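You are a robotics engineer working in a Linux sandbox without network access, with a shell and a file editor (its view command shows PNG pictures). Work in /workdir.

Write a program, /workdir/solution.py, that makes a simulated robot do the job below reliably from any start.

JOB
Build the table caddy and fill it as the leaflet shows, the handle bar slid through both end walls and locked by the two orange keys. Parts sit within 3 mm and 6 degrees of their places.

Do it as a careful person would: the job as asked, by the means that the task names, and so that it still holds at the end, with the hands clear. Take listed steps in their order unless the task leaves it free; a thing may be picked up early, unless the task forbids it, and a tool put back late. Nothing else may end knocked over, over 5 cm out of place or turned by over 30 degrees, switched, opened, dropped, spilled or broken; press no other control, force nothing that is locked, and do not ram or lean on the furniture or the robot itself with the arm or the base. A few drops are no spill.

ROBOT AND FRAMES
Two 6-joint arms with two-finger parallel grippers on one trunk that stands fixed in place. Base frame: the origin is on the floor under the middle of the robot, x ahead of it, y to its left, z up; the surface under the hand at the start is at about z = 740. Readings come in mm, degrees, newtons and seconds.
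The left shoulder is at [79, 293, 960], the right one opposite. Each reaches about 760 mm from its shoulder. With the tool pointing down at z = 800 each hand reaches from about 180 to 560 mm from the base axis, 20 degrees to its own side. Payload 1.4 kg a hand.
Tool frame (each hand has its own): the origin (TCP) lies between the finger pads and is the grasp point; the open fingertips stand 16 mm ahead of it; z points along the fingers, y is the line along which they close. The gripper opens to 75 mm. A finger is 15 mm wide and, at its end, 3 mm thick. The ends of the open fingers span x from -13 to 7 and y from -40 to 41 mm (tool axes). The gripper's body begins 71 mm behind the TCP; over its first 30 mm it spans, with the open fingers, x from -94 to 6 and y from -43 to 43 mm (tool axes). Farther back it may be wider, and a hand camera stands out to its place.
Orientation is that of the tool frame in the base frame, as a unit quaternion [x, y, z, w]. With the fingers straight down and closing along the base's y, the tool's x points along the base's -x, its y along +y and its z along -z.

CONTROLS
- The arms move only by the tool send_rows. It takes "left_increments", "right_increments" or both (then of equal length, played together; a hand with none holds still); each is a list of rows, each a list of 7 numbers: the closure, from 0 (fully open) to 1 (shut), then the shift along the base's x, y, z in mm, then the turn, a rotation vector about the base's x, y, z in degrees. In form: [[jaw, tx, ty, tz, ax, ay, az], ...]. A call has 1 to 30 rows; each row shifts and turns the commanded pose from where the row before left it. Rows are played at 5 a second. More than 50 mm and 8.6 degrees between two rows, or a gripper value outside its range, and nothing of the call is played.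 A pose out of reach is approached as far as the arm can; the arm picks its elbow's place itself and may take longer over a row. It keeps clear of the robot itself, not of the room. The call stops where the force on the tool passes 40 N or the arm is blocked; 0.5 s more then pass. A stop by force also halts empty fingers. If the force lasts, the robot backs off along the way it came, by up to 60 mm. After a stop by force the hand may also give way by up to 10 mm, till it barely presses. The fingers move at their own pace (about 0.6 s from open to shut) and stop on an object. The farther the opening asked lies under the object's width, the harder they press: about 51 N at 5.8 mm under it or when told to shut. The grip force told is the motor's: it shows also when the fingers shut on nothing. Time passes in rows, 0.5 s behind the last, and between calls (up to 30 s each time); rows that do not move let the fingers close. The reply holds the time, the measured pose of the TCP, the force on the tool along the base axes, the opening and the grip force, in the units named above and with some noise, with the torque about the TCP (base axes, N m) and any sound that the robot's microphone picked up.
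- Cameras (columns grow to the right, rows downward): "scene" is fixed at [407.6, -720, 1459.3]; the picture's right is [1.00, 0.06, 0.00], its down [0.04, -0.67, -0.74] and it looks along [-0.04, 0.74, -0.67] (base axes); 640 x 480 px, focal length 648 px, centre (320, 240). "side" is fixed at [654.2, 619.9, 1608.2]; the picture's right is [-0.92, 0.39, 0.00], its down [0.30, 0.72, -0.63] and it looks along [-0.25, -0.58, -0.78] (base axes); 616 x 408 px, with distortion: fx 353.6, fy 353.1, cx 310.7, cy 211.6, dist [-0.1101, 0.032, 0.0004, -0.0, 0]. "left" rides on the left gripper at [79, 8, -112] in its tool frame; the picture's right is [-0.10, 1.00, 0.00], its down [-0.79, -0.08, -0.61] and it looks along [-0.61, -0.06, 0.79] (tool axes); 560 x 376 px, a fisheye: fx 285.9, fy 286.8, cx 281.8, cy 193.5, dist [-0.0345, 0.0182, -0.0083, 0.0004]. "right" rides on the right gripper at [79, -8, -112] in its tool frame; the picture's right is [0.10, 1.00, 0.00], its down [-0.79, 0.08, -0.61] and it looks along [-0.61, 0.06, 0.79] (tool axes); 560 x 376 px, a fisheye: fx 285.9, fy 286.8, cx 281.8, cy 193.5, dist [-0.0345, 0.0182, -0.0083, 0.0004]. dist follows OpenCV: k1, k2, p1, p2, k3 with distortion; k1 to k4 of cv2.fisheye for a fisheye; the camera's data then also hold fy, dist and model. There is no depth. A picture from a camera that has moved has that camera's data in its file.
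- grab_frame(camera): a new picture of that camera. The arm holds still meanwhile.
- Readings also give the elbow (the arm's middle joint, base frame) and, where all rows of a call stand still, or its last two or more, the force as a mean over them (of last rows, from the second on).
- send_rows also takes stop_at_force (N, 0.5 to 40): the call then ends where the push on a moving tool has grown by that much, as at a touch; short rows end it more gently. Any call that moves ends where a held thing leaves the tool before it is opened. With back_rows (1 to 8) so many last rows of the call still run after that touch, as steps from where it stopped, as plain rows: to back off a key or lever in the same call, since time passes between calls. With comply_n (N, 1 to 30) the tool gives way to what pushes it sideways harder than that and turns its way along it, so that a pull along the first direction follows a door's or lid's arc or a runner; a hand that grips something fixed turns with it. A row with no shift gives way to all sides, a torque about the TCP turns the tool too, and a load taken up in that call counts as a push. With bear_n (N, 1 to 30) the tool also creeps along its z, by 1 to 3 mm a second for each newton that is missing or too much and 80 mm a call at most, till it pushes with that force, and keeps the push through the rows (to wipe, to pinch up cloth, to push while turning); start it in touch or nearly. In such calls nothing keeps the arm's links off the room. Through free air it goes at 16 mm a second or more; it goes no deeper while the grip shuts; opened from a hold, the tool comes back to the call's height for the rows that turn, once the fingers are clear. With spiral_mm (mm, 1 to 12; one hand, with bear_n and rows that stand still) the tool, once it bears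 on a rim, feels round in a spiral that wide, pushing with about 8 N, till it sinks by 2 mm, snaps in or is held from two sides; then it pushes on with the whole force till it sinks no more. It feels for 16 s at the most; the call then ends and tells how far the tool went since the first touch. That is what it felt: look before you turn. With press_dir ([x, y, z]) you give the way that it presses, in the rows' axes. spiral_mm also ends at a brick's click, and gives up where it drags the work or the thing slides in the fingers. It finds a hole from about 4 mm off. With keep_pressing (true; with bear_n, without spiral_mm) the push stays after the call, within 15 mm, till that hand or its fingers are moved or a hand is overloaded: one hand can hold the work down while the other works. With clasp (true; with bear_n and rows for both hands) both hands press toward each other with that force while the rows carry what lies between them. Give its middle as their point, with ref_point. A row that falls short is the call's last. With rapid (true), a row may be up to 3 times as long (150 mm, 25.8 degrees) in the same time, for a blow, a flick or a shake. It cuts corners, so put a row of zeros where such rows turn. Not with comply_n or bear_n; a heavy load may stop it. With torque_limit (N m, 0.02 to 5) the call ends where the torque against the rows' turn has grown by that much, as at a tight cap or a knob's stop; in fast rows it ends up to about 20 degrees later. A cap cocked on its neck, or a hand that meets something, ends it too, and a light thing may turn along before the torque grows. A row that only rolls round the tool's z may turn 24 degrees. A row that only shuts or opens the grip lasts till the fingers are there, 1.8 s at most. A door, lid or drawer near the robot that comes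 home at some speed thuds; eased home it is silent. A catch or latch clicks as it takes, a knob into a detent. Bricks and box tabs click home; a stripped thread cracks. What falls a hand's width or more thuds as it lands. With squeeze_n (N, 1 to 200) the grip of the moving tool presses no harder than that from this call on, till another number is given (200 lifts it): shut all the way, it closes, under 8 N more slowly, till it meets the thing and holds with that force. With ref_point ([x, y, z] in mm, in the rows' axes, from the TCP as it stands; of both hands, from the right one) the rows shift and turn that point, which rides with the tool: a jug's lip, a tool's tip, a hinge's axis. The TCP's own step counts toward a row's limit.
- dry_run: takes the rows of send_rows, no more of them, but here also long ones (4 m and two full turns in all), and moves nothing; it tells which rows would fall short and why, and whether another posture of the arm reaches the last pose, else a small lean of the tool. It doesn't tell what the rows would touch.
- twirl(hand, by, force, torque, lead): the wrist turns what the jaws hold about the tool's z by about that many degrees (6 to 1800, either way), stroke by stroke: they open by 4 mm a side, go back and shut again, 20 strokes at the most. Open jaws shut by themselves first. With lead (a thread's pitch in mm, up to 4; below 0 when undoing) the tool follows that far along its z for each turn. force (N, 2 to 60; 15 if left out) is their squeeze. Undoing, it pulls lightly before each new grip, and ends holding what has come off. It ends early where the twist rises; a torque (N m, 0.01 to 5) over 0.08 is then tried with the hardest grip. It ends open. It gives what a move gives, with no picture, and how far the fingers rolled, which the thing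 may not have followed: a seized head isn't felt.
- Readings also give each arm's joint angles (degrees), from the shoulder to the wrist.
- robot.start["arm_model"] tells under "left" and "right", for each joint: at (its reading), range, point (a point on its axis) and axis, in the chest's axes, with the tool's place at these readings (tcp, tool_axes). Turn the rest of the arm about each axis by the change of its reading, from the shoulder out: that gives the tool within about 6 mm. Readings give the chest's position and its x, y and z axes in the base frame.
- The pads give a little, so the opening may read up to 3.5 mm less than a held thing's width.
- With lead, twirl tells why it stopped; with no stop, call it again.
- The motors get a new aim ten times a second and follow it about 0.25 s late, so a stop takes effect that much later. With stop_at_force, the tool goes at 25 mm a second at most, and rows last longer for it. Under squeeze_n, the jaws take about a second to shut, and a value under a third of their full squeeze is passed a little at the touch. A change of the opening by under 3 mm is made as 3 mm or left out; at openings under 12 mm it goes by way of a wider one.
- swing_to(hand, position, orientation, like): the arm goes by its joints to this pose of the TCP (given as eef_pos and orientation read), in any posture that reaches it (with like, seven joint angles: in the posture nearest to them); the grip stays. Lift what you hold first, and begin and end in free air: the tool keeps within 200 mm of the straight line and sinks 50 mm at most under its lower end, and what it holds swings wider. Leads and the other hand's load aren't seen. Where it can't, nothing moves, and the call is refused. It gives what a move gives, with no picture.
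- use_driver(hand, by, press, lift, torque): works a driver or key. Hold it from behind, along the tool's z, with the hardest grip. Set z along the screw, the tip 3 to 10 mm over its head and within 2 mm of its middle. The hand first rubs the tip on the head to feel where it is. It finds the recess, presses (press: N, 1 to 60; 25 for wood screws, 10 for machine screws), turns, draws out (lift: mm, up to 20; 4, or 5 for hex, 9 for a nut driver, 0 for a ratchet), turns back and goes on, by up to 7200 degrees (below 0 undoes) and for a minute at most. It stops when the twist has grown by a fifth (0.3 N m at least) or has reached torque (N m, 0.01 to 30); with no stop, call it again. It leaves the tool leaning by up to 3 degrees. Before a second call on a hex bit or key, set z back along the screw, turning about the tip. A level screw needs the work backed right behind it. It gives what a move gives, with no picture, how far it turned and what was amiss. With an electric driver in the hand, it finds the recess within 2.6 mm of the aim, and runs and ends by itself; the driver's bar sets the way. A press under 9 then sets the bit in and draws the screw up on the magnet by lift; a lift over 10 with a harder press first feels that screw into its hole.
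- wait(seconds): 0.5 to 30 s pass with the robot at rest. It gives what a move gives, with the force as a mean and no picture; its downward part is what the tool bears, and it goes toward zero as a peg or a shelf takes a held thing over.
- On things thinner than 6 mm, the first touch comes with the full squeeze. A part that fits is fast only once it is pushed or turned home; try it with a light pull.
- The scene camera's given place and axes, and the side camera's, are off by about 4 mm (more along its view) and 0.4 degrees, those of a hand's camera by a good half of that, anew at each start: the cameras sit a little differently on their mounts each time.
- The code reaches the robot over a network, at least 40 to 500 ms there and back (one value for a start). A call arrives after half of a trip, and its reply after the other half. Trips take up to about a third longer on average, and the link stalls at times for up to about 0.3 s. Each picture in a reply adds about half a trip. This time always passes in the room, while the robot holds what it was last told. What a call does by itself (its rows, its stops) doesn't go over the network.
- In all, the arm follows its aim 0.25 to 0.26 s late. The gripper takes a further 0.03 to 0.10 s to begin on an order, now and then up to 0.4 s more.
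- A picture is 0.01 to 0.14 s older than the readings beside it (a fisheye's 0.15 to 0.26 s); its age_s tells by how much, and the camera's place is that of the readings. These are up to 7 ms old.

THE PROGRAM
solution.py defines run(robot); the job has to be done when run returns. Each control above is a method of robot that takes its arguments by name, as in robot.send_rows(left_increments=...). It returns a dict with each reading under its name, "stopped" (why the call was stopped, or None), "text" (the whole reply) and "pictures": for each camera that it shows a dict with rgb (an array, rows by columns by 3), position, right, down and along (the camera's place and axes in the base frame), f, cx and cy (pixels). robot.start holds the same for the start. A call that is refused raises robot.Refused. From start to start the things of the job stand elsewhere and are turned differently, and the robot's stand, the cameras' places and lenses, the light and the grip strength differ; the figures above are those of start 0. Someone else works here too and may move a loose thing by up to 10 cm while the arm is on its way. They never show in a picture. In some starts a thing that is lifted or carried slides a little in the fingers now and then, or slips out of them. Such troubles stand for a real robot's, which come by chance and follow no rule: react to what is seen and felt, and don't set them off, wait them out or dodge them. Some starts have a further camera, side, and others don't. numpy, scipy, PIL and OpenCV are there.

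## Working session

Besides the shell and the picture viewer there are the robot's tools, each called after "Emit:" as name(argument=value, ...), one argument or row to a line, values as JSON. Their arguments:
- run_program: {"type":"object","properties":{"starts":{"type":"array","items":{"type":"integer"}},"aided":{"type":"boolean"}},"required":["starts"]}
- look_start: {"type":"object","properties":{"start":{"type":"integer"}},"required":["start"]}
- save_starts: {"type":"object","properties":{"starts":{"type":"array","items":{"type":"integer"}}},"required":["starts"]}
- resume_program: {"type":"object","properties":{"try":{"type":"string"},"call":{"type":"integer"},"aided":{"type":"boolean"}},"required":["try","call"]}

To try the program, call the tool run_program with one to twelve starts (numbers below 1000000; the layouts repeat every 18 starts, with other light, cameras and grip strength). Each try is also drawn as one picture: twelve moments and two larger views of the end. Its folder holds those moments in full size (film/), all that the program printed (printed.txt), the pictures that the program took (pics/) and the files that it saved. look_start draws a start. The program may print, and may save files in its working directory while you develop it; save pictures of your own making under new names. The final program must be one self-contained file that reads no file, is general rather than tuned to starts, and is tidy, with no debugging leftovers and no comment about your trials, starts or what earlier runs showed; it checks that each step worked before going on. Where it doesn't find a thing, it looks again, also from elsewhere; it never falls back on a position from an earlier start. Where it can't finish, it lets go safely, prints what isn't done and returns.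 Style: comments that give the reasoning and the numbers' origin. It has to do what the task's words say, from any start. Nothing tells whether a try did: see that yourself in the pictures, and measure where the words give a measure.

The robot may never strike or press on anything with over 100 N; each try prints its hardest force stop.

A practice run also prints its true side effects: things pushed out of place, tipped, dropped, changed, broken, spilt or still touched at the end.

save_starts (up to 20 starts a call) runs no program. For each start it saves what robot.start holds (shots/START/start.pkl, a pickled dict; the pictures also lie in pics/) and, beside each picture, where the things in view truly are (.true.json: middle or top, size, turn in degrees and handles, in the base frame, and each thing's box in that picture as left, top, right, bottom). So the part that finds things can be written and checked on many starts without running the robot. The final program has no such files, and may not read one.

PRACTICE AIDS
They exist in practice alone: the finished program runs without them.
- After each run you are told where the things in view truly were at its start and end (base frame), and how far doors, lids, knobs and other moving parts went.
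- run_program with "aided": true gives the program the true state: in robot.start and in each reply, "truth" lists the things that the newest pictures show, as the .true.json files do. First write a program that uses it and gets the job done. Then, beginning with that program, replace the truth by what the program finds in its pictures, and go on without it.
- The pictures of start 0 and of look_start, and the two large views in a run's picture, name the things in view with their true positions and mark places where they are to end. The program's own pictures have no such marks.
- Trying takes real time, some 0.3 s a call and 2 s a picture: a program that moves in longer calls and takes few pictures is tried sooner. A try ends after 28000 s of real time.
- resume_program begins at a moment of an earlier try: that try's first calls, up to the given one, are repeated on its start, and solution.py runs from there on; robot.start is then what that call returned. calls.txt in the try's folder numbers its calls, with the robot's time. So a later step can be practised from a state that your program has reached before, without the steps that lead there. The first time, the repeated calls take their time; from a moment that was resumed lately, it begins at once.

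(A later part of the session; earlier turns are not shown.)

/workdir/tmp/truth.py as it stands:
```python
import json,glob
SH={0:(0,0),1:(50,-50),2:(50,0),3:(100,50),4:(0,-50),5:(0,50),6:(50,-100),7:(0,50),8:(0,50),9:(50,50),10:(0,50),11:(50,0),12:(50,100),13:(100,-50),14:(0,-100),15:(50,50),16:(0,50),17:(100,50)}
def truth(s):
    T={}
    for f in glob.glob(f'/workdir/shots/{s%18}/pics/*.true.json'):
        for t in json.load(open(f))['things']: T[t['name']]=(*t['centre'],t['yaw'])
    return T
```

```bash
cd /workdir/dev; cat s60_plan.py s70_shop.py
```

```text
from s50_hand import *
from scipy.sparse.csgraph import dijkstra

# ---------------------------------------------------------------- planning

PAD = np.array([0, 0, 10.0])   # the pads' middle in tool axes
# The robot's own beam and mast, with the room that it keeps from them.
STAND = [(Lump([(x, y, z) for x in xs for y in ys for z in zs]), np.eye(4))
         for xs, ys, zs in (((-100, 165), (-420, 420), (0, 910)), ((-45, 45), (-45, 45), (0, 1700)))]
# The leaflet stands behind the work and leans back by 36 degrees.
BACKDROP = Lump([(x, y, z) for x, z in ((0, 0), (200, 275), (200, 0)) for y in (-700, 900)])

# The table goes on to the right of this kit, with other people's things on it.
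NEIGHBOURS = Lump([(x, y, z) for x in (200, 900) for y in (-900, -290) for z in (0, 130)])

# Until the table has been searched, anything as tall as an end wall in its rack may stand anywhere on it.
UNSEEN = Lump([(x, y, z) for x in (200, 800) for y in (-900, 900) for z in (TABLE, TABLE + 145)])


def room_around(centres, radii, bodies, floor=TABLE, far=60.0):
    """The least gap (at most `far`) between the balls of each pose and the bodies or the table."""
    points, radius = centres.reshape(-1, 3), np.broadcast_to(radii, centres.shape[:2]).ravel()
    gaps = np.minimum(points[:, 2] - floor - radius, far)
    low, high = points - (radius + far)[:, None], points + (radius + far)[:, None]
    for shape, place in bodies:
        frame = place @ shape.axes
        corners = put(frame, shape.corners)
        near = np.flatnonzero(low[:, 2] < corners[:, 2].max())
        near = near[np.all((low[near, :2] < corners.max(0)[:2]) & (high[near, :2] > corners.min(0)[:2]), 1)]
        gaps[near] = np.minimum(gaps[near], shape.distance(put(inv(frame), points[near])) - radius[near])
    return gaps.reshape(centres.shape[:2]).min(1)


def room_at(places, balls, bodies):
    """The least gap between the bodies and a set of balls that is put at each of these poses."""
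    places = np.reshape(places, (-1, 4, 4))
    return room_around(np.einsum("nij,bj->nbi", places[:, :3, :3], balls[:, :3]) + places[:, None, :3, 3], balls[:, 3], bodies, -np.inf)


def between(centres, radii, others, their_radii):
    """The least gap between two sets of balls, pose by pose."""
    squares = np.sum(centres ** 2, -1)[..., None] + np.sum(others ** 2, -1)[..., None, :] - 2 * centres @ np.swapaxes(others, -1, -2)
    return (np.sqrt(np.maximum(squares, 0)) - radii[:, None] - their_radii).min((-2, -1))


def arm_room(hand, q, balls, bodies, partner=None):
    """The least gap between an arm and the bodies, itself and its partner's balls."""
    centres, radii = hand.balls(q, balls)
    gaps = np.minimum(room_around(centres[:, :-1], radii[:-1], bodies + STAND), room_self(centres, radii))
    if partner is not None:   # the robot keeps its arms apart by itself, which would spoil a planned move
        gaps = np.minimum(gaps, between(centres, radii, *partner) - 15)
    return gaps


def room_self(centres, radii):
    big = np.flatnonzero(radii[:-11] > 7)
    return 50 + 5 * between(centres[:, big], radii[big], centres[:, -8:], radii[-8:])   # its own links need no room to spare


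def strain(hand, q):
    """Grows as joints near their limits, steeply over the last degrees, so that a plan keeps a reserve; infinite at them."""
    margin = np.maximum(hand.chain.margin(q), 0)
    return np.where(margin.min(-1) > 1, np.sum(np.exp(-margin / [8, 8, 14, 6, 12, 8]) + np.maximum(4.5 - margin, 0), -1), np.inf)


def shortest(lengths, passable):
    """The nodes after node 0 on the shortest way to node 1. Legs are tested in batches, the most promising first."""
    lengths, tested = lengths.copy(), np.eye(len(lengths), dtype=bool)
    for turn_count in range(40):
        far, before = dijkstra(np.where(np.isfinite(lengths), lengths, 0), indices=[0, 1], return_predecessors=True)
        if not np.isfinite(far[0, 1]):
            break
        way = [1]
        while way[0]:
            way.insert(0, before[0, way[0]])
        if tested[way[:-1], way[1:]].all():
            return way[1:]
        through = np.where(tested, np.inf, far[0][:, None] + lengths + far[1])
        legs = np.argsort(through, None)[:min(1 + 10 * turn_count, 40)]
        i, j = np.unravel_index(legs[np.isfinite(through.flat[legs])], through.shape)
        tested[i, j] = tested[j, i] = True
        lengths[i, j] = lengths[j, i] = np.where(passable(i, j), lengths[i, j], np.inf)
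    return None


def plan_way(hand, start, goal, balls, bodies, partner, rng, upright=None):
    """Corners of a free way in joint space. upright: a direction (tool axes) that has to keep pointing up."""
    def room(q):
        gaps = arm_room(hand, q, balls, bodies, partner)
        return gaps if upright is None else np.where(hand.arm.place(q)[0][:, 2, :3] @ upright > 0.85, gaps, -99)

    ends = np.array([start, goal])
    end_tools, end_room = hand.arm.place(ends)[0], room(ends)

    def free_of_all(q, wanted):
        # near the two ends the way can be no freer than they are
        away = np.linalg.norm(hand.arm.place(q)[0][:, None, :3, 3] - end_tools[:, :3, 3], axis=2)
        return room(q) > np.minimum(wanted, (end_room - 1 + 0.2 * away).min(1))

    for wanted, count in ((22, 0), (22, 120), (12, 250), (8, 400)):
        shares, reach = np.clip(rng.uniform(-0.6, 1.6, count), 0, 1), rng.uniform(0.15, 1, (count, 1))
        lifted = hand.arm.place(start + shares[:, None] * (goal - start))[0]
        inward = unit((hand.chain.root - lifted[:, :3, 3]) * (1, 1, 0))
        lifted[:, :3, 3] += reach * (rng.uniform(40, 190, (count, 1)) * Z + rng.uniform(-20, 130, (count, 1)) * inward + rng.normal(0, 30, (count, 3)))
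        swung = start + shares[:, None] * (goal - start) + reach * rng.normal([0, -18, 8, 0, 0, 0], [14, 12, 12, 12, 10, 10], (count, 6))
        nodes = np.vstack([hand.arm.solve(lifted), swung])
        nodes = nodes[hand.chain.margin(nodes).min(1) > 3]
        nodes = np.vstack([ends, nodes[free_of_all(nodes, wanted + 4)]]) if len(nodes) else ends
        places = hand.arm.place(nodes)[0][:, :3, 3]
        lengths = np.linalg.norm(places[:, None] - places, axis=2) + 3 * np.linalg.norm(nodes[:, None] - nodes, axis=2)
        crowded = np.r_[0, 0, 60 - np.minimum(room(nodes[2:]), 60)] if len(nodes) > 2 else np.zeros(2)

        def passable(first, second):
            # tested more closely toward its ends, where a way may be tight
            legs = [nodes[i] + (nodes[j] - nodes[i]) * np.sin(np.linspace(0, np.pi / 2, int(lengths[i, j] / 17) + 5))[:, None] ** 2
                    for i, j in zip(first, second)]
            return np.logical_and.reduceat(free_of_all(np.vstack(legs), wanted), np.cumsum([0] + [len(leg) for leg in legs[:-1]]))

        way = shortest(lengths + 40 + crowded + crowded[:, None], passable)
        if way:
            return list(nodes[way])
    return None


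class Part(Frame):
    """A thing to be moved, with the ways to hold it."""

    def __init__(self, belief, name, shape, width, spots, standoff, lift, entry, leans=range(-72, 73, 8), force=200):
        """width: where it is held; spots: (x, y, z, cost) for the pads; standoff: how far back the fingers are clear of it;
        lift: how far up it is clear of its rack; entry: how far from its seat it is clear of the caddy; force: the squeeze."""
        super().__init__(belief, name, shape)
        self.width, self.standoff, self.lift, self.entry, self.force = width, standoff, lift, entry, force
        self.round, self.skin = isinstance(shape, Bottle), skin(shape)
        self.opening = width + (24 if self.round else 16)
        self.turns = np.array([level(0, 0, 0, yaw) for yaw in range(0, 360, 15 if self.round else 180)])
        self.grips = np.array([pose(spot[:3], rot(Y, lean) @ DOWN) @ pose(-PAD) for spot in spots for lean in leans])
        self.grip_costs = np.array([spot[3] + (lean / 55) ** 2 for spot in spots for lean in leans])
        clear = room_at(self.grips, BODY_BALLS, [(shape, np.eye(4))]) > 2
        self.grips, self.grip_costs = self.grips[clear], self.grip_costs[clear]
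        # A sheet out of reach is taken with the hand leaning out of its plane; it straightens as it leaves the rack.
        self.tilts = [0] if width > 6 else [0, 4, -4, 7, -7, 10, -10, 13, -13, 16, -16]

    def way_out(self, grips):
        """The direction in which the part leaves its seat, in its own axes: the bar toward the end that is held, all else upward."""
        return np.sign(grips[..., :1, 3]) * X if self.name == "handle bar" else np.zeros(grips.shape[:-2] + (3,)) + Z

    def balls(self, grip):
        """The hand with this part in it."""
        return np.vstack([hand_balls(self.width), np.c_[put(inv(grip), self.skin[:, :3]), self.skin[:, 3]]])


def tilted(degrees):
    return pose(PAD, rot(X, degrees)) @ pose(-PAD)


def stations(tools, rise, release):
    """For tool poses at the part: those poses, the ones with the fingers drawn back, and the lifted ones."""
    lifted = tools.copy()
    lifted[..., :3, 3] += rise
    return np.stack([tools, tools @ pose((0, 0, -release)), lifted], -3)


def station_costs(hand, part, tools, rise, bodies, opening, partner=None):
    """What it costs to hold the part with the tool at each of these poses, to come or go, and to lift it."""
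    shape, q = tools.shape[:-2], hand.arm.solve(stations(tools, rise, part.standoff).reshape(-1, 3, 4, 4))
    costs = strain(hand, q).max(1)
    fit = np.flatnonzero(np.isfinite(costs))
    if len(fit) and bodies is not None:
        middle = np.concatenate([q[fit], (q[fit, :1] + q[fit, 1:]) / 2], 1)
        gaps = arm_room(hand, middle.reshape(-1, 6), hand_balls(opening), bodies, partner).reshape(len(fit), -1).min(1)
        costs[fit] += np.where(gaps > -1, 2 * np.exp(-np.maximum(gaps, 0) / 5) + 3 * np.maximum(2.5 - gaps, 0), np.inf)
    return costs.reshape(shape)


def pick_costs(hand, part, place, bodies):
    """For each of the part's grips: the least cost of taking it from `place`, and the tool's pose on the part for that."""
    costs, tools = np.full(len(part.grips), np.inf), part.grips.copy()
    for tilt in part.tilts:
        todo = np.flatnonzero(costs > abs(tilt) / 2)
        if len(todo) == 0 or np.min(costs) < abs(tilt) / 2 - 2:
            break
        options = part.turns @ (part.grips[todo] @ tilted(tilt))[:, None]
        tried = station_costs(hand, part, place @ options, part.lift * Z, bodies, part.opening + abs(tilt) / 2) + abs(tilt) / 2
        better = tried.min(1) < costs[todo]
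        costs[todo[better]], tools[todo[better]] = tried.min(1)[better], options[np.arange(len(todo)), tried.argmin(1)][better]
    return costs + part.grip_costs, tools


def seat_costs(hand, part, seat, grips, bodies):
    """The cost of putting the part in (at one or many poses) with each grip, for each way round that it fits."""
    seats = seat[..., None, None, :, :] @ part.turns
    rise = (part.entry + 12) * (seats[..., :3, :3] @ part.way_out(grips)[:, None, :, None])[..., 0]
    return station_costs(hand, part, seats @ grips[:, None], rise, bodies, part.width + 8)
from s60_plan import *
import copy

# ---------------------------------------------------------------- the robot at its table

REST = np.array([10.0, -22, 88, 97, 0, 0])   # drawn back and up, out of the other arm's way
CROSS_SPOTS = [(side * x, 0, z, x / 60 + (z - 34) / 15) for x, z in ((15, 34), (22, 34), (34, 34), (24, 39), (31, 39)) for side in (1, -1)]
IN_RACK = np.array([0.2, 0.2, 0.05, 0.5, 0.05, 0.1])   # a sheet's play in its slot


def tabbed(belief, name, shape):
    return Part(belief, name, shape, 6, [(0, 0, 21, 0), (-12, 0, 26, 0.3), (12, 0, 26, 0.3)], 42, 22, 9)


def end_wall(belief):
    spots = [(0, 0, 113, 0)] + [(side * x, 0, z, cost) for x, z, cost in ((17, 103, 0.2), (32, 82, 0.6), (48, 58, 1.2)) for side in (1, -1)]
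    return Part(belief, "end wall", END_WALL, 6, spots, 48, 24, 80)


def bottle(belief, name, profiles, paint):
    """Bottles are held by their caps, which stay above the walls."""
    (radius, low), (_, high) = profiles[1][:2]
    return Part(belief, name, Bottle(profiles, paint), 2 * radius, [(0, 0, (low + high) / 2 + 1.7, 0)], 40, 15, 48, range(-45, 46, 9), 20)


def placed(things):
    return [(thing.shape, thing.pose()) for thing in things]


class Workshop:
    def __init__(self, robot):
        self.robot, self.belief = robot, Belief()
        belief, self.rng = self.belief, self.belief.rng
        self.hands = [Hand(robot, belief, side) for side in ("left", "right")]
        self.cameras = {hand.side: hand.camera for hand in self.hands}
        self.cameras["scene"] = Frame(belief).attach(None, View(robot.start["pictures"]["scene"]).told, np.array([4, 4, 7, 0.4, 0.4, 0.4]))
        self.left_rack, self.right_rack = Frame(belief, "left rack", LEFT_RACK), Frame(belief, "right rack", RIGHT_RACK)
        self.key_block, self.cradle = Frame(belief, "key block", KEY_BLOCK), Frame(belief, "cradle", CRADLE)
        # The base is pinched between its edge and an outer slot, in which one fingertip then stands 6 mm deep.
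        self.base = Part(belief, "base", BASE, 75 - PITCH - 3.15, [(x - 2, 68.7, -0.5, 0) for x in (-28, 28)], 25, 0, 0, (8, 0, -10, -20, -30))
        self.base.opening = 22
        self.walls = [tabbed(belief, "side wall", SIDE_WALL), tabbed(belief, "tabbed divider", DIVIDER), tabbed(belief, "side wall", SIDE_WALL)]
        self.cross = Part(belief, "cross divider", CROSS, 6, CROSS_SPOTS, 32, 24, 48)
        self.ends = [end_wall(belief), end_wall(belief)]
        self.bottles = [bottle(belief, "salt shaker", SHAKER, WHITE), bottle(belief, "pepper shaker", SHAKER, BLACK),
                        bottle(belief, "sauce bottle", SQUEEZER, RED), bottle(belief, "mustard bottle", SQUEEZER, YELLOW)]
        self.bar = Part(belief, "handle bar", BAR, 16, [(side * x, 0, 0.5, (x - 78) / 15) for x in (78, 83) for side in (1, -1)], 30, 25, 148)
        self.keys = [Part(belief, "key", KEY, 6, [(0, 0, 20, 0)], 28, 26, 27) for _ in range(2)]
        for sheet, y in zip(self.walls, (-45, 0, 45)):
            sheet.attach(self.left_rack, level(0, y, 0), IN_RACK)
        for sheet, y in zip([self.cross] + self.ends, (-45, 0, 45)):
            sheet.attach(self.right_rack, level(0, y, -12), IN_RACK)
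        for key, y in zip(self.keys, (-22, 22)):
            key.attach(self.key_block, level(0, y, 0), IN_RACK)
        self.things = [self.left_rack, self.right_rack, self.key_block, self.cradle, self.base, *self.walls, self.cross,
                       *self.ends, *self.bottles, self.bar, *self.keys]

    def partner(self, hand):
        return self.hands[hand is self.hands[0]]

    def bodies(self, but=()):
        return placed(thing for thing in self.things if thing.known() and thing not in but)

    def obstacles(self, but=(), reach=0.0):
        """The leaflet stands just behind the racks, except where a thing to be reached shows that it doesn't."""
        if not self.right_rack.known():
            return [(UNSEEN, np.eye(4)), (BACKDROP, pose((560, 0, TABLE)))]
        x, y = self.right_rack.pose()[:2, 3]
        return self.bodies(but) + [(BACKDROP, pose((max(x + 82, reach + 35), 0, TABLE))), (NEIGHBOURS, pose((0, y, TABLE)))]

    def robot_bodies(self):
        links = [(Balls(centres[0], radii), np.eye(4)) for centres, radii in (hand.balls(hand.q, BODY_BALLS[-3:]) for hand in self.hands)]
        return links + [body for hand in self.hands for body in hand_bodies(hand.pose(), hand.opening)]

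    def occluders(self, but):
        return self.bodies(but) + self.robot_bodies()

    def picture(self, name):
        readings = self.robot.wait(seconds=0.5)   # the joints creep for a moment, and the picture is older than the readings
        view = View(self.robot.grab_frame(camera=name)["pictures"][name])
        view.readings, view.camera = readings, self.cameras[name]
        self.recall(view)
        return view

    def recall(self, view):
        """Set the arms' model to the moment of this picture."""
        for hand in self.hands:
            hand.read(view.readings)
        view.pose = view.camera.pose()

    def refine(self, view, things=None):
        """Fit all known things in a picture. Gives each visible thing's support."""
        self.recall(view)
        return self.belief.fit(view, view.camera, [thing for thing in things or self.things if thing.known()], self.occluders)

    def sight_fingertips(self, hand, view):
        for tip, side in zip(hand.tips, (1, -1)):
            tip.attach(hand.tool, pose((0, side * hand.opening / 2, 0)), np.array([0.1, 0.15, 0.1, 0, 0, 0]))
        return self.belief.settle(view, hand.camera, hand.tips, lambda things: [])

    # ------------------------------------------------ planned moves

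    def balls_of(self, hand):
        return hand_balls(hand.opening) if hand.load is None else hand.load.balls(inv(hand.load.local()))

    def swept(self, hand, q=None):
        centres, radii = hand.balls(hand.q if q is None else q, self.balls_of(hand))
        return centres.reshape(-1, 3), np.tile(radii, len(centres))

    def go(self, hand, goal):
        """Travel to these angles along a free way; the other arm draws back if it has to."""
        other, load = self.partner(hand), hand.load
        if hand.chain.margin(goal).min() < 0.5:
            raise Trouble(f"the {hand.side} hand can't reach")
        reach = hand.arm.place(np.array([hand.q, goal]))[0][:, 0, 3].max()
        upright = load.local()[:3, 2] if load is not None and load.round else None
        while True:
            resting = np.abs(other.q - REST).max() < 3
            if resting or between(*self.swept(hand, goal), *self.swept(other)) > 25:
                way = plan_way(hand, hand.q, goal, self.balls_of(hand), self.obstacles([load], reach), self.swept(other), self.rng, upright)
                if way:
                    return hand.travel(way)
            if resting or goal is REST:
                raise Trouble(f"no free way for the {hand.side} hand")
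            self.go(other, REST)

    def viewpoints(self, hand, target, bodies, keep_off, count=5000):
        """Random arm poses that are free and have the target in the clear part of the picture, above the fingertips."""
        rng = self.rng
        off, side = np.radians(rng.uniform(6, 45, count)), np.radians(rng.uniform(-30, 30, count))
        spot = hand.camera.local()[:3, 3] + rng.uniform(180, 340, (count, 1)) * np.c_[
            -np.sin(off) * np.cos(side), np.sin(side), np.cos(off) * np.cos(side)]
        azimuth = np.degrees(np.arctan2(*(target - hand.chain.root)[1::-1]))
        tools = hand.chain.place(rng.uniform([azimuth - 30, 0, 90, 10, -65, -105], [azimuth + 30, 0, 90, 115, 65, 105], (count, 6)))[0]
        tools[:, :3, 3] = target - np.einsum("nij,nj->ni", tools[:, :3, :3], spot)
        q = hand.arm.solve(tools)
        q = q[hand.chain.margin(q).min(1) > 6]
        big = keep_off[1] > 20
        q = q[arm_room(hand, q, BODY_BALLS[-4:-2], [], (keep_off[0][big], keep_off[1][big])) > 12]   # a quick first sieve
        return q[arm_room(hand, q, hand_balls(hand.opening), bodies, keep_off) > 18]

    def insight(self, hand, tool, first, second, rest, spot):
        """What a picture from this tool pose would tell about the first bodies against the second, as an inverse covariance at `spot`."""
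        view = copy.copy(hand.lens)
        view.pose = tool @ hand.camera.local()
        edges = view.edges(first + second + rest + hand_bodies(tool, hand.opening), len(first + second))
        rows = np.sum(view.slopes(edges["point"]) * edges["normal"][:, :, None], 1) @ twists(pose(spot))
        own = edges["body"] < len(first)
        return np.linalg.inv(sum(np.linalg.inv(part.T @ part + 0.02 * np.eye(6)) for part in (rows[own], rows[~own])))

    def vantage(self, hand, target, doubt, keep_off):
        """Bring a hand's camera to the view of the target that leaves the least doubt(tool pose), clear of the balls `keep_off`."""
        other = self.partner(hand)
        bodies, balls = self.obstacles([other.load]), hand_balls(hand.opening)
        options = self.viewpoints(hand, target, bodies, keep_off)
        eyes = (hand.arm.place(options)[0] @ hand.camera.local())[:, :3, 3] - target
        options = options[np.argsort(np.linalg.norm(eyes, axis=1) + 0.5 * eyes[:, 2] + self.rng.uniform(0, 90, len(eyes)))[:28]]
        if arm_room(hand, hand.q, balls, bodies, keep_off)[0] > 7:
            options = np.vstack([options, hand.q])
        costs = [doubt(hand.arm.place(q)[0]) * (1 if np.array_equal(q, hand.q) else 1.2 + np.abs(q - hand.q).max() / 600) for q in options]
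        for q in options[np.argsort(costs)[:6]]:
            if np.array_equal(q, hand.q):
                return
            way = plan_way(hand, hand.q, q, balls, bodies, self.swept(other), self.rng)
            if way:
                return hand.travel(way)
        self.go(hand, REST)

    def watch(self, worker, tools, spot, out, targets):
        """Bring the other hand's camera to where it best shows the worker's load (with the tool at tools[0]) against the targets.

        It keeps clear of the worker at all these tool poses. What counts is the fit at `spot`, across the direction `out`."""
        hand, load = self.partner(worker), worker.load
        held, seen, rest = [(load.shape, tools[0] @ load.local())], placed(targets), self.bodies([load, *targets])
        # The worker's own camera counts for less: it can't see a sheet slide, and of a glossy bottle little but the cap.
        known = self.insight(worker, tools[0], held, seen, rest, spot) * (0.02 if load.round else 0.3) + 0.1 * np.eye(6)
        weights = np.r_[1 - 0.6 * out ** 2, np.zeros(3) if load.round else 0.3 + 0.2 * out ** 2]
        rest = rest + hand_bodies(tools[0], worker.opening)

        def doubt(tool):
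            return np.sqrt(weights @ np.diag(np.linalg.inv(known + self.insight(hand, tool, held, seen, rest, spot))))

        self.vantage(hand, spot, doubt, self.swept(worker, np.vstack([worker.solve(tools), worker.q])))
```

```bash
cd /workdir/dev; cat s75_scout.py s80_hold.py
```

```text
from s70_shop import *

# ---------------------------------------------------------------- finding things

# Angles from which the hands' cameras overlook the table between them, the fingers well above all that stands on it.
LOOKOUTS = {"left": [(15, 0, 75, 85, 0, 10), (-30, 5, 72, 83, 0, -20), (-5, -10, 90, 100, 0, 0)],
            "right": [(35, 5, 72, 83, 0, 20), (0, 0, 75, 85, 0, 0), (15, -10, 90, 100, 0, 10)]}


class Scout(Workshop):
    front = AREA[0, 0, 0]   # x of the table's near edge

    def family(self, thing):
        return [thing] + [other for other in self.things if other.parent is thing]

    def searchable(self, name):
        view = self.picture(name)
        view.prepare_search(self.robot_bodies())
        return view

    def overlook(self, hands, jitter):
        """Pictures from the lookouts, each moved at random by up to `jitter` degrees, and from the scene camera."""
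        views = []
        for hand in hands:
            for q in LOOKOUTS[hand.side]:
                self.go(hand, q + jitter * self.rng.uniform(-1, 1, 6) * (1, 0.3, 0.3, 0.6, 1, 2))
                views.append(self.searchable(hand.side))
                self.sight_fingertips(hand, views[-1])
                self.refine(views[-1])
        return views + [self.searchable("scene")]

    def bears_out(self, thing, views, place):
        """Fit a thing with all that stands in it, from a guess made in the first view. Gives the share of its edges found."""
        self.recall(views[0])
        thing.spot(place, flat(5, 4), views[0].camera, place[2, 3])
        found = shown = 0
        for view in views:
            for member, share in self.refine(view, self.family(thing)).items():
                found, shown = found + share * view.shown[member], shown + view.shown[member]
            if found < SEEN * shown:
                break
        return found / (shown + 100)   # a few edges prove little

    def find_plate(self, thing, height, views, allowed):
        """Search for something flat that lies at this height; the likeliest guesses are checked in all pictures."""
        belief, sheets = self.belief, [part for part in self.family(thing)[1:] if not part.round]
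        bodies = [(thing.shape, pose((0, 0, height)))] + [(part.shape, pose((0, 0, height)) @ part.local()) for part in sheets]
        for view in views:
            self.recall(view)
        before = kept = belief.x.copy(), belief.cov.copy(), thing.anchor
        best, tried = 0.4, []
        for _, view, place in stencil_guesses(views, bodies, allowed):
            if best < 0.62 and len(tried) < 6 and not any(np.linalg.norm(gap(place, other)) < 15 for other in tried):
                tried.append(place)
                belief.x, belief.cov = before[0].copy(), before[1].copy()
                share = self.bears_out(thing, sorted(views, key=lambda other: other is not view), shifted(place, height * Z))
                self.note("   guess", thing.name, place[:2, 3], round(yaw_of(place)), round(share, 2))
                if share > best:
                    best, kept = share, (belief.x.copy(), belief.cov.copy(), thing.anchor)
        belief.x, belief.cov, thing.anchor = kept
        self.recall(views[-1])
        return kept is not before

    def turn_base(self, views):
        """The bare base is square but for its slots: turn it by a quarter if they then fall on dark streaks with wood on both sides."""
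        lines = np.array([[(x, y + across, 0) for across in (-11, -2, 0, 2, 11)] for x in (-33, -28, -23, 23, 28, 33) for y in (-PITCH, 0, PITCH)])
        streaks = np.zeros(2)
        for view in views:
            self.recall(view)
            at = view.pixels([put(self.base.pose() @ level(0, 0, 0, yaw), lines) for yaw in (0, 90)])
            light, wood = view.lookup(view.bright[None], 0, at), view.lookup(view.match, WOOD, at) * view.inside(at)
            streaks += np.sum(soft(light[..., 1:-1].min(2) / light[..., ::4].min(2), 0.9, 0.6) * wood[..., ::4].min(2), 1)
        self.note("   slots", streaks)
        if streaks[1] > 2 * streaks[0] + 2:
            self.base.attach(None, self.base.pose() @ level(0, 0, 0, 90), flat(3, 1))
            for view in views:
                self.refine(view, [self.base])

    def find_bottle(self, part, views, allowed):
        for view in views:
            self.recall(view)
        others = self.bodies([part])
        middles = np.c_[AREA[allowed], np.full(allowed.sum(), TABLE + 12)]
        allowed = allowed.copy()
        allowed[allowed] = room_around(middles[:, None], np.zeros(1), others) > 11.9
        guesses = bottle_guesses(views, part.shape, allowed, others, 3)
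        self.note("   guess", part.name, [(round(score, 2), place[:2, 3]) for score, place in guesses])
        score, place = guesses[0]
        if score < 0.3:
            return False
        part.attach(None, place, flat(3, 0))
        for view in views:
            self.refine(view, [part])
        return True

    def survey(self):
        """Find everything; what isn't found is looked for again from other places."""
        views = []
        for jitter in (0, 10, 15, 15):
            views = views[-7:] + self.overlook(self.hands, jitter)
            for thing, height in ((self.right_rack, 18), (self.left_rack, 18), (self.key_block, 24), (self.base, 12), (self.bar, 18)):
                if not thing.known():
                    self.find_plate(thing, TABLE + height, views, AREA[..., 0] > self.front)
            if self.base.known():
                self.turn_base(views)
            if self.bar.known():
                self.cradle.attach(None, self.bar.pose(), EXACT)
            if self.right_rack.known() and self.left_rack.known():
                for view in views:
                    self.recall(view)
                self.front = table_front(views, min(put(place @ shape.axes, shape.corners)[:, 0].min() for shape, place in self.bodies()) + 10)[0]
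                for part in self.bottles:
                    if not part.known():
                        self.find_bottle(part, views, (AREA[..., 0] > self.front + 15) & (AREA[..., 0] < self.right_rack.pose()[0, 3] + 200))
            missing = [thing.name for thing in self.things if not thing.known()]
            if not missing:
                return
        raise Trouble("can't find the " + ", ".join(missing))

    def relocate(self, thing, views):
        """Search round a loose thing's last place: someone may have moved it by up to 10 cm."""
        last = thing.pose()
        allowed = (np.linalg.norm(AREA - last[:2, 3], axis=2) < 135) & (AREA[..., 0] > self.front)
        if thing in self.bottles:
            return self.find_bottle(thing, views, allowed)
        found = self.find_plate(thing, last[2, 3], views, allowed)
        # of the ways round that look much the same, the one nearest to the last holds
        turned = yaw_of(thing.pose()) - yaw_of(last)
        back = wrap(turned, 90 if self.family(thing) == [self.base] else 180) - turned
        if abs(back) > 1:
            thing.attach(None, thing.pose() @ level(0, 0, 0, back), flat(2, 1))
            self.refine(views[0], self.family(thing))
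        return found

    def look(self, hand):
        """Refine all that this hand's camera sees, and follow up what should show but doesn't. Gives each visible thing's support."""
        self.view = view = self.picture(hand.side)
        support = self.refine(view)
        for thing in [self.base] + self.bottles:
            if thing.parent is None and support.get(thing, 1) < SEEN and view.shown[thing] > 30:
                view.prepare_search(self.robot_bodies())
                if self.relocate(thing, [view, self.searchable("scene")]):
                    support[thing] = 1.0
        if support.get(self.base, 0) > SEEN and self.family(self.base) == [self.base]:
            self.turn_base([view])
        return support
from s75_scout import *

# ---------------------------------------------------------------- taking and carrying

IN_HAND = np.array([1.2, 0.3, 1.2, 0.4, 1.2, 0.3])   # between the pads a part can only sit off within their plane
NUDGED = flat(0.5, 0.3)                              # how far a touch may shift the caddy
LEANING = np.array([0, 0, 0, 0.4, 0, 0])             # how far the bar may rock an end wall in its notches


def squared(part, grip):
    """The pads press a part flat between them: the nearest grip for which that holds."""
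    closing = unit(grip[:3, 1] * ((1, 1, 0) if part.round else (0, 1, 0)))
    r, pad = turn(np.cross(grip[:3, 1], closing)) @ grip[:3, :3], put(grip, PAD)
    return pose(pad - (pad @ closing) * closing - r @ PAD, r)


class Seat:
    """Where a part belongs: a pose in the axes of its host, or of the room."""

    def __init__(self, host, local):
        self.host, self.local = host, local

    def pose(self):
        return self.local if self.host is None else self.host.pose() @ self.local

    def offset(self, part):
        """How far a part is from the seat, along and about the seat's axes."""
        return np.concatenate(gap(np.eye(4), inv(self.pose()) @ part.pose()))

    def tool(self, part, shift):
        """The tool's pose that holds the part this far from the seat."""
        return self.pose() @ pose(shift) @ inv(part.local())


class Handler(Scout):
    def holder(self, part):
        return next((hand for hand in self.hands if hand.load is part), None)

    def disturb(self, doubt=NUDGED):
        """The caddy has been touched: it may have slid along, and the bar's friction may keep its end walls leaning."""
        self.base.loosen(doubt)
        for end in self.ends:
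            if end.parent is self.base and self.bar.pose()[2, 3] > TABLE + 100:
                end.loosen(LEANING)

    def seat_costs(self, hand, part, seat, grips):
        return seat_costs(hand, part, seat, grips, self.obstacles([part], seat[0, 3] + 100))

    def choose(self, part, seat):
        """The hand and the tool's pose on the part that suit both taking and seating it."""
        options = []
        for hand in self.hands:
            costs, tools = pick_costs(hand, part, part.pose(), self.obstacles([part], part.pose()[0, 3]))
            fit = np.flatnonzero(np.isfinite(costs))
            if len(fit):
                costs[fit] += self.seat_costs(hand, part, seat, part.grips[fit]).min(1)
            options.append((costs.min(), hand, tools[costs.argmin()]))
        cost, hand, grip = min(options, key=lambda option: option[0])
        if not np.isfinite(cost):
            raise Trouble(f"no way to hold the {part.name}")
        return hand, grip

    def reach_for(self, hand, part, grip):
        """Bring the open fingers to a part, just clear of it. False if it turns out to be elsewhere."""
        place, tilt = part.pose(), np.degrees(np.arcsin(abs(grip[1, 2]))) if len(part.tilts) > 1 else 0
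        self.note(part.name, hand.side, grip[:3, 3], grip[:3, 2])
        hand.open(part.opening + tilt / 2)
        self.go(hand, hand.solve(place @ grip @ pose((0, 0, -part.standoff))))
        # a sheet in its rack is seen edge on, so there the rack has to vouch for it
        if self.look(hand).get(part, 1) < SEEN and part.parent is None and not self.recover(hand, part):
            raise Trouble(f"the {part.name} isn't where it was")
        return np.linalg.norm(gap(place, part.pose())[0]) < 12

    def recover(self, hand, part):
        """A loose part that doesn't show where it should is looked for from farther off."""
        return any(self.relocate(part, self.overlook([hand], jitter)) for jitter in (0, 15))

    def refit(self, view, thing, support, doubts, about=None):
        """Fit a thing again with more and more doubt; a fit is kept only if it is clearly better. Gives the support."""
        for doubt in doubts:
            if support < 0.5:
                before = self.belief.x.copy(), self.belief.cov.copy()
                thing.loosen(doubt, about)
                again = self.refine(view, self.family(thing)).get(thing, 0)
                self.note("   refit", thing.name, round(support, 2), round(again, 2))
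                if again > max(support + 0.2, 0.45):
                    support = again
                else:
                    self.belief.x, self.belief.cov = before
        return support

    def grasp(self, part, seat):
        """Close a hand on a part where it stands. Gives the hand."""
        for _ in range(4):
            hand, grip = self.choose(part, seat.pose())
            if self.reach_for(hand, part, grip):
                break
        else:
            raise Trouble(f"the {part.name} doesn't stay in one place")
        hand.arrive(part.pose() @ grip @ pose((0, 0, -part.standoff)), 2.0)
        hand.glide(part.pose() @ grip)
        place = part.pose()
        self.look(hand)
        if np.linalg.norm(gap(place, part.pose())[0]) > 8:
            raise Trouble(f"the {part.name} was moved")
        hand.arrive(part.pose() @ grip)
        grip = squared(part, inv(part.pose()) @ hand.pose())
        hand.shut(part.force)
        self.note("   shut", hand.opening)
        if not hand.holds(part):
            raise Trouble(f"missed the {part.name}")
        if part.round:
            grip = level(0, 0, 0, 90 - np.degrees(np.arctan2(grip[1, 1], grip[0, 1]))) @ grip
        hand.load, part.home = part, (part.parent, part.local())
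        part.attach(hand.tool, inv(grip), EXACT).loosen(IN_HAND, hand.pose() @ pose(PAD))
        return hand

    def get_clear(self, hand, least=0):
        """Draw a hand straight back, or its load straight out, by at least so far and until it is in free air."""
        load, tool = hand.load, hand.pose()
        if load is None:
            hand.open(max(hand.opening + 8, 14) if hand.closure == 1 else hand.opening)
            way, balls, room = -tool[:3, 2], hand_balls(hand.opening), 3
        else:
            way = load.pose()[:3, :3] @ load.way_out(inv(load.local())) if load.pose()[2, 3] > TABLE + 100 else Z
            balls, room = self.balls_of(hand)[-len(load.skin):], 7   # more than a bottle's play in its cell
        tools = np.array([shifted(tool, far * way) for far in np.arange(least, 190, 4)])
        clear = (room_at(tools, balls, self.bodies([load]))[:-1] > room) | (hand.chain.margin(hand.solve(tools[1:])).min(1) < 1)
        if least or not clear[0]:
            hand.glide(tools[np.argmax(clear)], 4, pressed=True)

    def fetch(self, part, seat):
        """Have a part in hand, just before its seat. Gives the hand, the seat turned the best way, and the way out of it."""
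        hand = self.holder(part)
        if hand is None:
            hand = self.grasp(part, seat)
            self.get_clear(hand, part.lift)
        grip = inv(part.local())
        costs = self.seat_costs(hand, part, seat.pose(), grip[None])[0]
        if not np.isfinite(costs.min()):
            raise Trouble(f"can't reach the {part.name}'s place")
        seat, out = Seat(seat.host, seat.local @ part.turns[costs.argmin()]), part.way_out(grip)
        self.go(hand, hand.solve(seat.tool(part, (part.entry + 12) * out)))
        return hand, seat, out

    def observe(self, hand, seat, out, far, spot=(0, 0, 0)):
        """Bring the other camera up to watch the load go in from this far; spot: where it has to fit, in the seat's axes."""
        part, place = hand.load, seat.pose()
        tools = [seat.tool(part, share * far * out) for share in (1, 0.5, 0)]
        tools = np.array(tools + [tools[-1] @ pose((0, 0, -part.standoff))])
        self.watch(hand, tools, put(place, spot), place[:3, :3] @ out, self.family(self.base))

    def inspect(self, hand):
        """Look at the load from both hands. It may have slid in the fingers since the last time, which shows from the side."""
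        part, pads = hand.load, hand.pose() @ pose(PAD)
        part.loosen(IN_HAND * (0.5, 0.2, 0.5, 0.2, 0.5, 0.2), pads)
        before = part.local()
        support = self.look(self.partner(hand)).get(part, 1)
        if self.view.shown.get(part, 0) > 30:
            self.refit(self.view, part, support, [IN_HAND * (size, 1, size, 1, size, 1) for size in (3, 8)], pads)
        self.look(hand)
        slid = np.concatenate(gap(inv(before) @ pose(PAD), inv(part.local()) @ pose(PAD)))
        if np.abs(slid).max() > 1.5:
            self.note("   SLID", slid)

    def release(self, hand, host, local, doubt):
        """Let go of the load, which is taken to stand at this pose, and draw the fingers back."""
        part = hand.load
        hand.relax()
        hand.load = None
        hand.open(part.width + 8)
        part.attach(host, local, doubt)
        hand.glide(hand.pose() @ pose((0, 0, -part.standoff)), 6)
        self.disturb()
```

```bash
cd /workdir/dev; cat s82_site.py; cat harness.py
```

```text
from s80_hold import *

# ---------------------------------------------------------------- a place to work


def levels(spots):
    """The base's poses on the table for rows of x, y and yaw."""
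    return np.array([level(x, y, TABLE + 12, yaw) for x, y, yaw in spots])


class Planner(Handler):
    def steps(self):
        """The parts in the leaflet's order, each with its seat in the base's axes."""
        return (list(zip(self.walls, (level(0, y, 0) for y in (-PITCH, 0, PITCH)))) + [(self.cross, level(0, 0, 0, 90))]
                + list(zip(self.bottles, (level(x, y, 0) for y in (-28, 28) for x in (-28, 28))))
                + list(zip(self.ends, (level(x, 0, 0, 90) for x in (PITCH, -PITCH)))) + [(self.bar, level(0, 0, BAR_Z))]
                + list(zip(self.keys, (level(x, 0, BAR_Z + 3, 90) for x in (KEY_X, -KEY_X)))))

    def pick_options(self):
        """For each part, as things will stand at its turn: (hand, grips, tool poses, costs) for the best ways to take it."""
        options, gone = {}, [self.base]
        for part, _ in self.steps():
            gone.append(part)
            options[part] = []
            for hand in self.hands:
                costs, tools = pick_costs(hand, part, part.pose(), self.obstacles(gone, part.pose()[0, 3]))
                best = np.argsort(costs)[:min(20, np.isfinite(costs).sum())]
                if len(best):
                    options[part].append((hand, part.grips[best], part.pose() @ tools[best], costs[best]))
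            if not options[part]:
                raise Trouble(f"no way to take the {part.name}")
        return options

    def site_costs(self, sites, options):
        """The arms' strain over the whole job with the base at each of these poses; collisions aren't looked at."""
        total = np.zeros(len(sites))
        for part, seat in self.steps()[::-1]:
            if not part.round:
                fit = np.isfinite(total)
                total[fit] += np.min([(seat_costs(hand, part, sites[fit] @ seat, grips, None).min(2) + costs).min(1, initial=np.inf)
                                      for hand, grips, _, costs in options[part]], 0)
        return total

    def job_cost(self, site, options, parked):
        """The same for one pose, with all that will be in the way at each step."""
        total, built, gone = 0, [(BASE, site)], [self.base] + parked
        for part, seat in self.steps():
            gone.append(part)
            bodies = self.obstacles(gone, site[0, 3] + 100) + built
            totals = [np.inf]
            for hand, grips, tools, costs in options[part]:
                costs = costs + seat_costs(hand, part, site @ seat, grips, bodies).min(1)
                if part not in parked:   # the caddy may also hinder the hand that takes the part
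                    places = stations(tools, part.lift * Z, part.standoff)
                    costs += 3 * np.maximum(8 - room_at(places, hand_balls(part.opening), built).reshape(-1, 3).min(1), 0)
                totals.append(costs.min())
            total += min(totals)
            built.append((part.shape, site @ seat))
            if not np.isfinite(total):
                break
        return total

    def base_room(self, sites, bodies):
        """The gap between the base at these poses and the bodies or the table's edge, over which it may jut by a corner."""
        return np.minimum(room_at(sites, self.base.skin, bodies), sites[:, 0, 3] - self.front - 66)

    def in_the_way(self, sites, margin):
        """For each bottle and pose of the base, whether they are closer than the margin."""
        return np.array([BASE.distance(np.einsum("nji,nj->ni", sites[:, :3, :3], part.pose()[:3, 3] + 6 * Z - sites[:, :3, 3])) < 21 + margin
                         for part in self.bottles])

    def good_sites(self):
        """Poses of the base at which the whole job can be done, best first; None stands for where it is."""
        options, here = self.pick_options(), self.base.pose()
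        fixed = self.obstacles([self.base] + self.bottles, here[0, 3] + 110)
        spots = np.stack(np.meshgrid(np.arange(0, 200, 18) + max(self.front + 80, 280), np.arange(-160, 220, 18), np.arange(-90, 90, 15)), -1)
        sites = np.concatenate([[here], levels(spots.reshape(-1, 3))])
        room = self.base_room(sites, fixed)
        fit = room > np.r_[5, np.full(len(sites) - 1, 12)]
        moved = (np.arange(len(sites)) > 0)[fit]
        sites, blocked = sites[fit], self.in_the_way(sites[fit], 25) & moved
        # moving the base or a bottle has its own risks
        extra = 1.0 * moved + 1.0 * blocked.sum(0) + moved * np.exp(-room[fit] / 15)
        costs, found = self.site_costs(sites, options) + extra, []
        for i in np.argsort(costs)[:min(40, np.isfinite(costs).sum())]:
            if len(found) < 8 or costs[i] < min(cost for cost, _ in found) - 8 or not moved[i]:
                cost = self.job_cost(sites[i], options, [part for part, hit in zip(self.bottles, blocked[:, i]) if hit]) + extra[i]
                self.note("   site", sites[i, :2, 3], round(yaw_of(sites[i])), round(costs[i], 2), round(cost, 2), blocked[:, i].sum(), "" if moved[i] else "here")
                found += [(cost, sites[i] if moved[i] else None)] * int(np.isfinite(cost))
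        return [site for _, site in sorted(found, key=lambda entry: entry[0])]

    def plan_slide(self, hand, grip, goal, bodies):
        """Poses, a row apart, through which this grip can drag the base to the goal (x, y, yaw)."""
        here, balls = self.base.pose(), hand_balls(self.base.width)
        start = np.r_[here[:2, 3], yaw_of(here)]
        scale, end_room = np.array([1, 1, 1.6]), self.base_room(levels([start, goal]), bodies)   # a corner moves 1.6 mm a degree

        def free_of_all(spots):
            sites = levels(spots)
            away = np.linalg.norm((spots[:, None] - [start, goal]) * scale, axis=2)
            free = self.base_room(sites, bodies) > np.minimum(9, (end_room - 0.7 + 0.06 * np.maximum(away - 40, 0)).min(1))
            q = hand.solve(sites @ grip)
            return free & np.isfinite(strain(hand, q)) & (arm_room(hand, q, balls, bodies) > 2)

        for count in (0, 250):
            nodes = start + self.rng.random((count, 1)) * (goal - start) + self.rng.normal(0, (35, 35, 20), (count, 3))
            nodes = np.vstack([start, goal, nodes[free_of_all(nodes)] if count else nodes])
            lengths = np.linalg.norm((nodes[:, None] - nodes) * scale, axis=2)

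            def passable(first, second):
                legs = [np.linspace(nodes[i], nodes[j], int(lengths[i, j] / 7) + 3) for i, j in zip(first, second)]
                return np.logical_and.reduceat(free_of_all(np.vstack(legs)), np.cumsum([0] + [len(leg) for leg in legs[:-1]]))

            way = shortest(lengths + 20, passable)
            if way:
                return levels(np.vstack([np.linspace(nodes[i], nodes[j], int(lengths[i, j] / 7) + 3) for i, j in zip([0] + way, way)]))
        return None

    def plan_move(self, site):
        """The hand, its grip on the base and the base's way to the site; round the bottles, if that can be done."""
        base, here = self.base, self.base.pose()
        grips, own = (base.turns[:, None] @ base.grips).reshape(-1, 4, 4), np.tile(base.grip_costs, 2)
        grips, own = np.concatenate([grips, grips @ pose(r=rot(Z, 180))]), np.r_[own, own + np.tile(4 * base.grip_costs, 2)]
        nearest = wrap(yaw_of(site) - yaw_of(here), 180)
        blocking = [part for part, hit in zip(self.bottles, self.in_the_way(site[None], 25)[:, 0]) if hit]
        for gone in (blocking, self.bottles):
            bodies, options = self.obstacles([base] + gone, here[0, 3] + 110), []
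            for spin in (nearest, nearest - 180 * np.sign(nearest)):
                goal = np.r_[site[:2, 3], yaw_of(here) + spin]
                for hand in self.hands:
                    costs = station_costs(hand, base, levels([goal, np.r_[here[:2, 3], yaw_of(here)]])[:, None] @ grips, 0, bodies, base.opening)
                    options += [(cost, hand, grip, goal) for cost, grip in zip(costs.sum(0) + own + abs(spin) / 90, grips) if np.isfinite(cost)]
            for _, hand, grip, goal in sorted(options, key=lambda option: option[0])[:4]:
                way = self.plan_slide(hand, grip, goal, bodies)
                if way is not None:
                    return hand, grip, way
        return None

    def spare_seats(self, part, busy):
        """Free places on the table for a part, nearest first; busy: poses of the base that have to stay clear."""
        spots = AREA[::4, ::4].reshape(-1, 2)
        middle = (self.left_rack.pose()[:2, 3] + self.right_rack.pose()[:2, 3]) / 2
        spots = spots[(spots[:, 0] > self.front + 40) & (spots[:, 0] < middle[0] + 50) & (np.abs(spots[:, 1] - middle[1]) < 330)]
        corners = put(part.shape.axes, part.shape.corners)
        places = np.array([level(x, y, TABLE - corners[:, 2].min()) for x, y in spots])
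        room = np.minimum(room_at(places, part.skin, self.bodies([part])), room_at(places, part.skin, [(BASE, site) for site in busy]) - 10)
        costs = np.linalg.norm(spots - part.pose()[:2, 3], axis=1) - np.minimum(np.linalg.norm(spots - busy[-1][:2, 3], axis=1), 220) * 2 - 4 * room
        return [Seat(None, places[i]) for i in np.argsort(costs) if room[i] > 30][:60:6]

    def set_aside(self, part, busy):
        """Stand a part on a free place on the table."""
        for seat in self.spare_seats(part, busy):
            try:
                if self.holder(part) is None:
                    self.choose(part, seat.pose())
                elif not np.isfinite(self.seat_costs(self.holder(part), part, seat.pose(), inv(part.local())[None]).min()):
                    continue
            except Trouble:
                continue
            hand, seat, _ = self.fetch(part, seat)
            hand.glide(seat.tool(part, 8 * Z))
            self.look(hand)
            hand.glide(seat.tool(part, -3 * Z), 2, pressed=True)
            return self.release(hand, None, seat.local @ pose(seat.offset(part)[:3] * (1, 1, 0)), flat(1.5, 0))
        raise Trouble(f"no free place for the {part.name}")

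    def drag_base(self, hand, grip, way):
        base = self.base
        for _ in range(8):
            hand.arrive(base.pose() @ pose(10 * Z) @ grip)
            self.look(hand)
            hand.arrive(base.pose() @ pose(10 * Z) @ grip, 0.8)
            hand.glide(base.pose() @ pose(-0.7 * Z) @ grip, 3, pressed=True)
            base.loosen(NUDGED)
            self.note("pinch", gap(grip, inv(base.pose()) @ hand.pose()))
            if gap(grip, inv(base.pose()) @ hand.pose())[0][2] < 2.5:
                break
        else:
            raise Trouble("can't get a finger into the base's slot")
        held = inv(base.pose()) @ hand.pose()
        held = shifted(grip, (held[:3, 3] - grip[:3, 3]) * (1, 0, 1) - 1.6 * np.sign(grip[1, 3]) * Y)   # the fingers draw the web between them
        hand.shut()
        self.note("   shut", hand.opening)
        if hand.holds(base):
            hand.trace(way @ held, pressed=True)
            self.note("   dragged", hand.opening)
        place = hand.pose() @ inv(held)
        hand.relax()
        hand.open(base.width + 2)
        base.attach(None, level(*place[:2, 3], TABLE + 12, yaw_of(place)), flat(3, 3))
        hand.glide(shifted(hand.pose(), 35 * Z), 4)
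        if self.look(hand).get(base, 1) < SEEN and not self.recover(hand, base):
            raise Trouble("the base isn't where it was put")

    def place_base(self):
        """Drag the base to where both arms can work on it, unless it lies at such a place. True if it was there."""
        for site in self.good_sites():
            if site is None:
                return True
            move = self.plan_move(site)
            if move is None:
                continue
            hand, grip, way = move
            self.note("move base", hand.side, grip[:3, 3], grip[:3, 0], way[-1][:2, 3], yaw_of(way[-1]), len(way))
            swept = hand.solve(way[::3] @ grip)
            for part, near, nearer in zip(self.bottles, self.in_the_way(way[-1:], 25), self.in_the_way(way, 4)):
                if near.any() or nearer.any() or arm_room(hand, swept, hand_balls(self.base.opening), [(part.shape, part.pose())]).min() < 2:
                    self.set_aside(part, list(way[::-5][::-1]))
            if self.reach_for(hand, self.base, grip):
                self.drag_base(hand, grip, way)
            return False
        raise Trouble("no place on the table suits the job")
"""dev only: logging, overlays, checkpoints, truth-based start"""
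import sys,os,re,time,pickle,traceback
sys.path[:0]=['/workdir/dev','/workdir/tmp']
from s85_build import *
import tools as TL
from truth import SH,truth
np.set_printoptions(precision=2,suppress=True,linewidth=200,legacy='1.25')
class G: n=0; t=0; pic=0; last=None; t0=time.time(); log=None; truth=None; shop=None
def log(*a):
    if G.log is None: G.log=open('log.txt','a')
    print('[%d %.0fs]'%(G.n,G.t),*a,file=G.log,flush=True)
class Proxy:
    def __init__(s,r): s.r=r; s.start=r.start; s.Refused=r.Refused
    def __getattr__(s,k):
        f=getattr(s.r,k)
        def g(**kw):
            rep=f(**kw); G.n+=1; G.t=rep.get('t',G.t); G.last=rep
            if rep.get('truth'): G.truth=rep['truth']
            if rep.get('stopped'): log('STOPPED',rep['stopped'])
            for key in rep:
                if 'reach' in key or 'sound' in key or 'hear' in key: log(key,rep[key])
            return rep
        return g
def start_no(): return int(re.search(r'start(\d+)',os.getcwd()).group(1))
def snap(v,text=''):
    os.makedirs('ov',exist_ok=True); TL.save('ov/%03d.png'%G.n,TL.draw(v,2,text='%d %s'%(G.n,text)))
def short(sup): return ' '.join('%s:%d'%(t.name.replace(' ','')[:6],100*u) for t,u in sup.items())
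_look=Scout.look
def look(self,hand,*a,**k):
    sup=_look(self,hand,*a,**k); log('  look',hand.side[0],short(sup),errors(self)); snap(self.view,hand.side); return sup
Scout.look=look
def errors(w):
    """truth minus belief of the held part, against the base"""
    def cen(p): return put(p.pose()@p.shape.axes,p.shape.box.mean(0))
    def tru(p):
        c=[t for t in G.truth or [] if p.name in t['name']]
        return min(c,key=lambda t:np.linalg.norm(t['centre']-cen(p))) if c else None
    out=''
    for h in w.hands:
        p=h.load
        if p is not None and tru(p) and tru(w.base):
            out+='| ERR %s %s tilt %s/%.0f'%(p.name,np.round(np.array(tru(p)['centre'])-tru(w.base)['centre']-cen(p)+cen(w.base),1),tru(p).get('tilt'),np.degrees(np.arccos(min(1,p.pose()[2,2]))))
    return out
def checkpoint(shop,name=''):
    r=shop.robot; shop.robot=None
    for h in shop.hands: h.robot=None
    v=shop.__dict__.pop('view',None)
    for h in shop.hands: h.lens.__dict__.update(raw=None,image=None,match=None,warm=None,cool=None,bright=None)
    os.makedirs('ck',exist_ok=True); pickle.dump((shop,G.n),open('ck/%d.pk'%G.n,'wb')); log('CHECKPOINT',G.n,name)
    shop.robot=r; shop.view=v
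    for h in shop.hands: h.robot=r
def restore(robot,f):
    shop,G.n=pickle.load(open(f,'rb')); shop.robot=robot
    for h in shop.hands: h.robot=robot
    return shop
def truth_init(w,s):
    dx,dy=SH[s%18]; T=truth(s)
    w.left_rack.attach(None,level(470+dx,250+dy,758,-90),flat(2,.5)); w.right_rack.attach(None,level(470+dx,-155+dy,758,-90),flat(2,.5)); w.key_block.attach(None,level(385+dx,-295+dy,764,-90),flat(2,.5))
    for p,y in zip(w.walls,(-45,0,45)): p.attach(w.left_rack,level(0,y,0),IN_RACK)
    for p,y in zip([w.cross]+w.ends,(-45,0,45)): p.attach(w.right_rack,level(0,y,-12),IN_RACK)
    for p,y in zip(w.keys,(-22,22)): p.attach(w.key_block,level(0,y,0),IN_RACK)
    t=T['caddy base']; w.base.attach(None,level(*t[:2],752,t[3]),flat(2,1)); t=T['handle bar']; w.bar.attach(None,level(*t),flat(2,1)); w.cradle.attach(None,level(*t),EXACT)
    for p in w.bottles: p.attach(None,level(*T[p.name][:2],740),flat(2,0))
def true(*names):
    return ' '.join('%s %s y%s t%s;'%(t['name'],np.int32(t['centre']),t['yaw'],t.get('tilt')) for t in G.truth or [] if any(n in t['name'] for n in names))
def main(body):
    def run(robot):
        try: body(Proxy(robot))
        except Exception:
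            log(traceback.format_exc())
            if G.shop: checkpoint(G.shop,'failure')
        log('real %.0f s'%(time.time()-G.t0))
    return run
def note(self,*a): G.shop=self; log(*a,*['F %s'%G.last[s+'_contact_force'] for s in ('left','right') if G.last and s+'_contact_force' in G.last and self.hands[s=='right'].load])
Workshop.note=note
def audit():
    """true places in the true base's axes"""
    T={}
    b=[t for t in G.truth or [] if 'caddy base' in t['name']]
    if not b: return ''
    B=level(*b[0]['centre'],b[0]['yaw'])
    return ' '.join('%s %s;'%(t['name'][:6],np.round(put(inv(B),t['centre']),0).astype(int).tolist()) for t in G.truth if t is not b[0] and np.abs(put(inv(B),t['centre'])[:2]).max()<75)
def mark(self,name): G.shop=self; log('TRUE',true('base',name),audit() if name in('centred','key') else ''); checkpoint(self,name)
Workshop.mark=mark

def trail(self,way,goal,pressed,ran):
    miss=goal-self.q; cart=np.concatenate(gap(*self.chain.place(np.array([self.q,goal]))[0]))
    with open('moves.txt','a') as f: print(G.n,self.side[0],int(pressed),int(ran),int(self.load is not None),*np.round(np.r_[way,miss,cart,self.stiction,self.q,self.force],3),file=f)
Hand.trail=trail
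```

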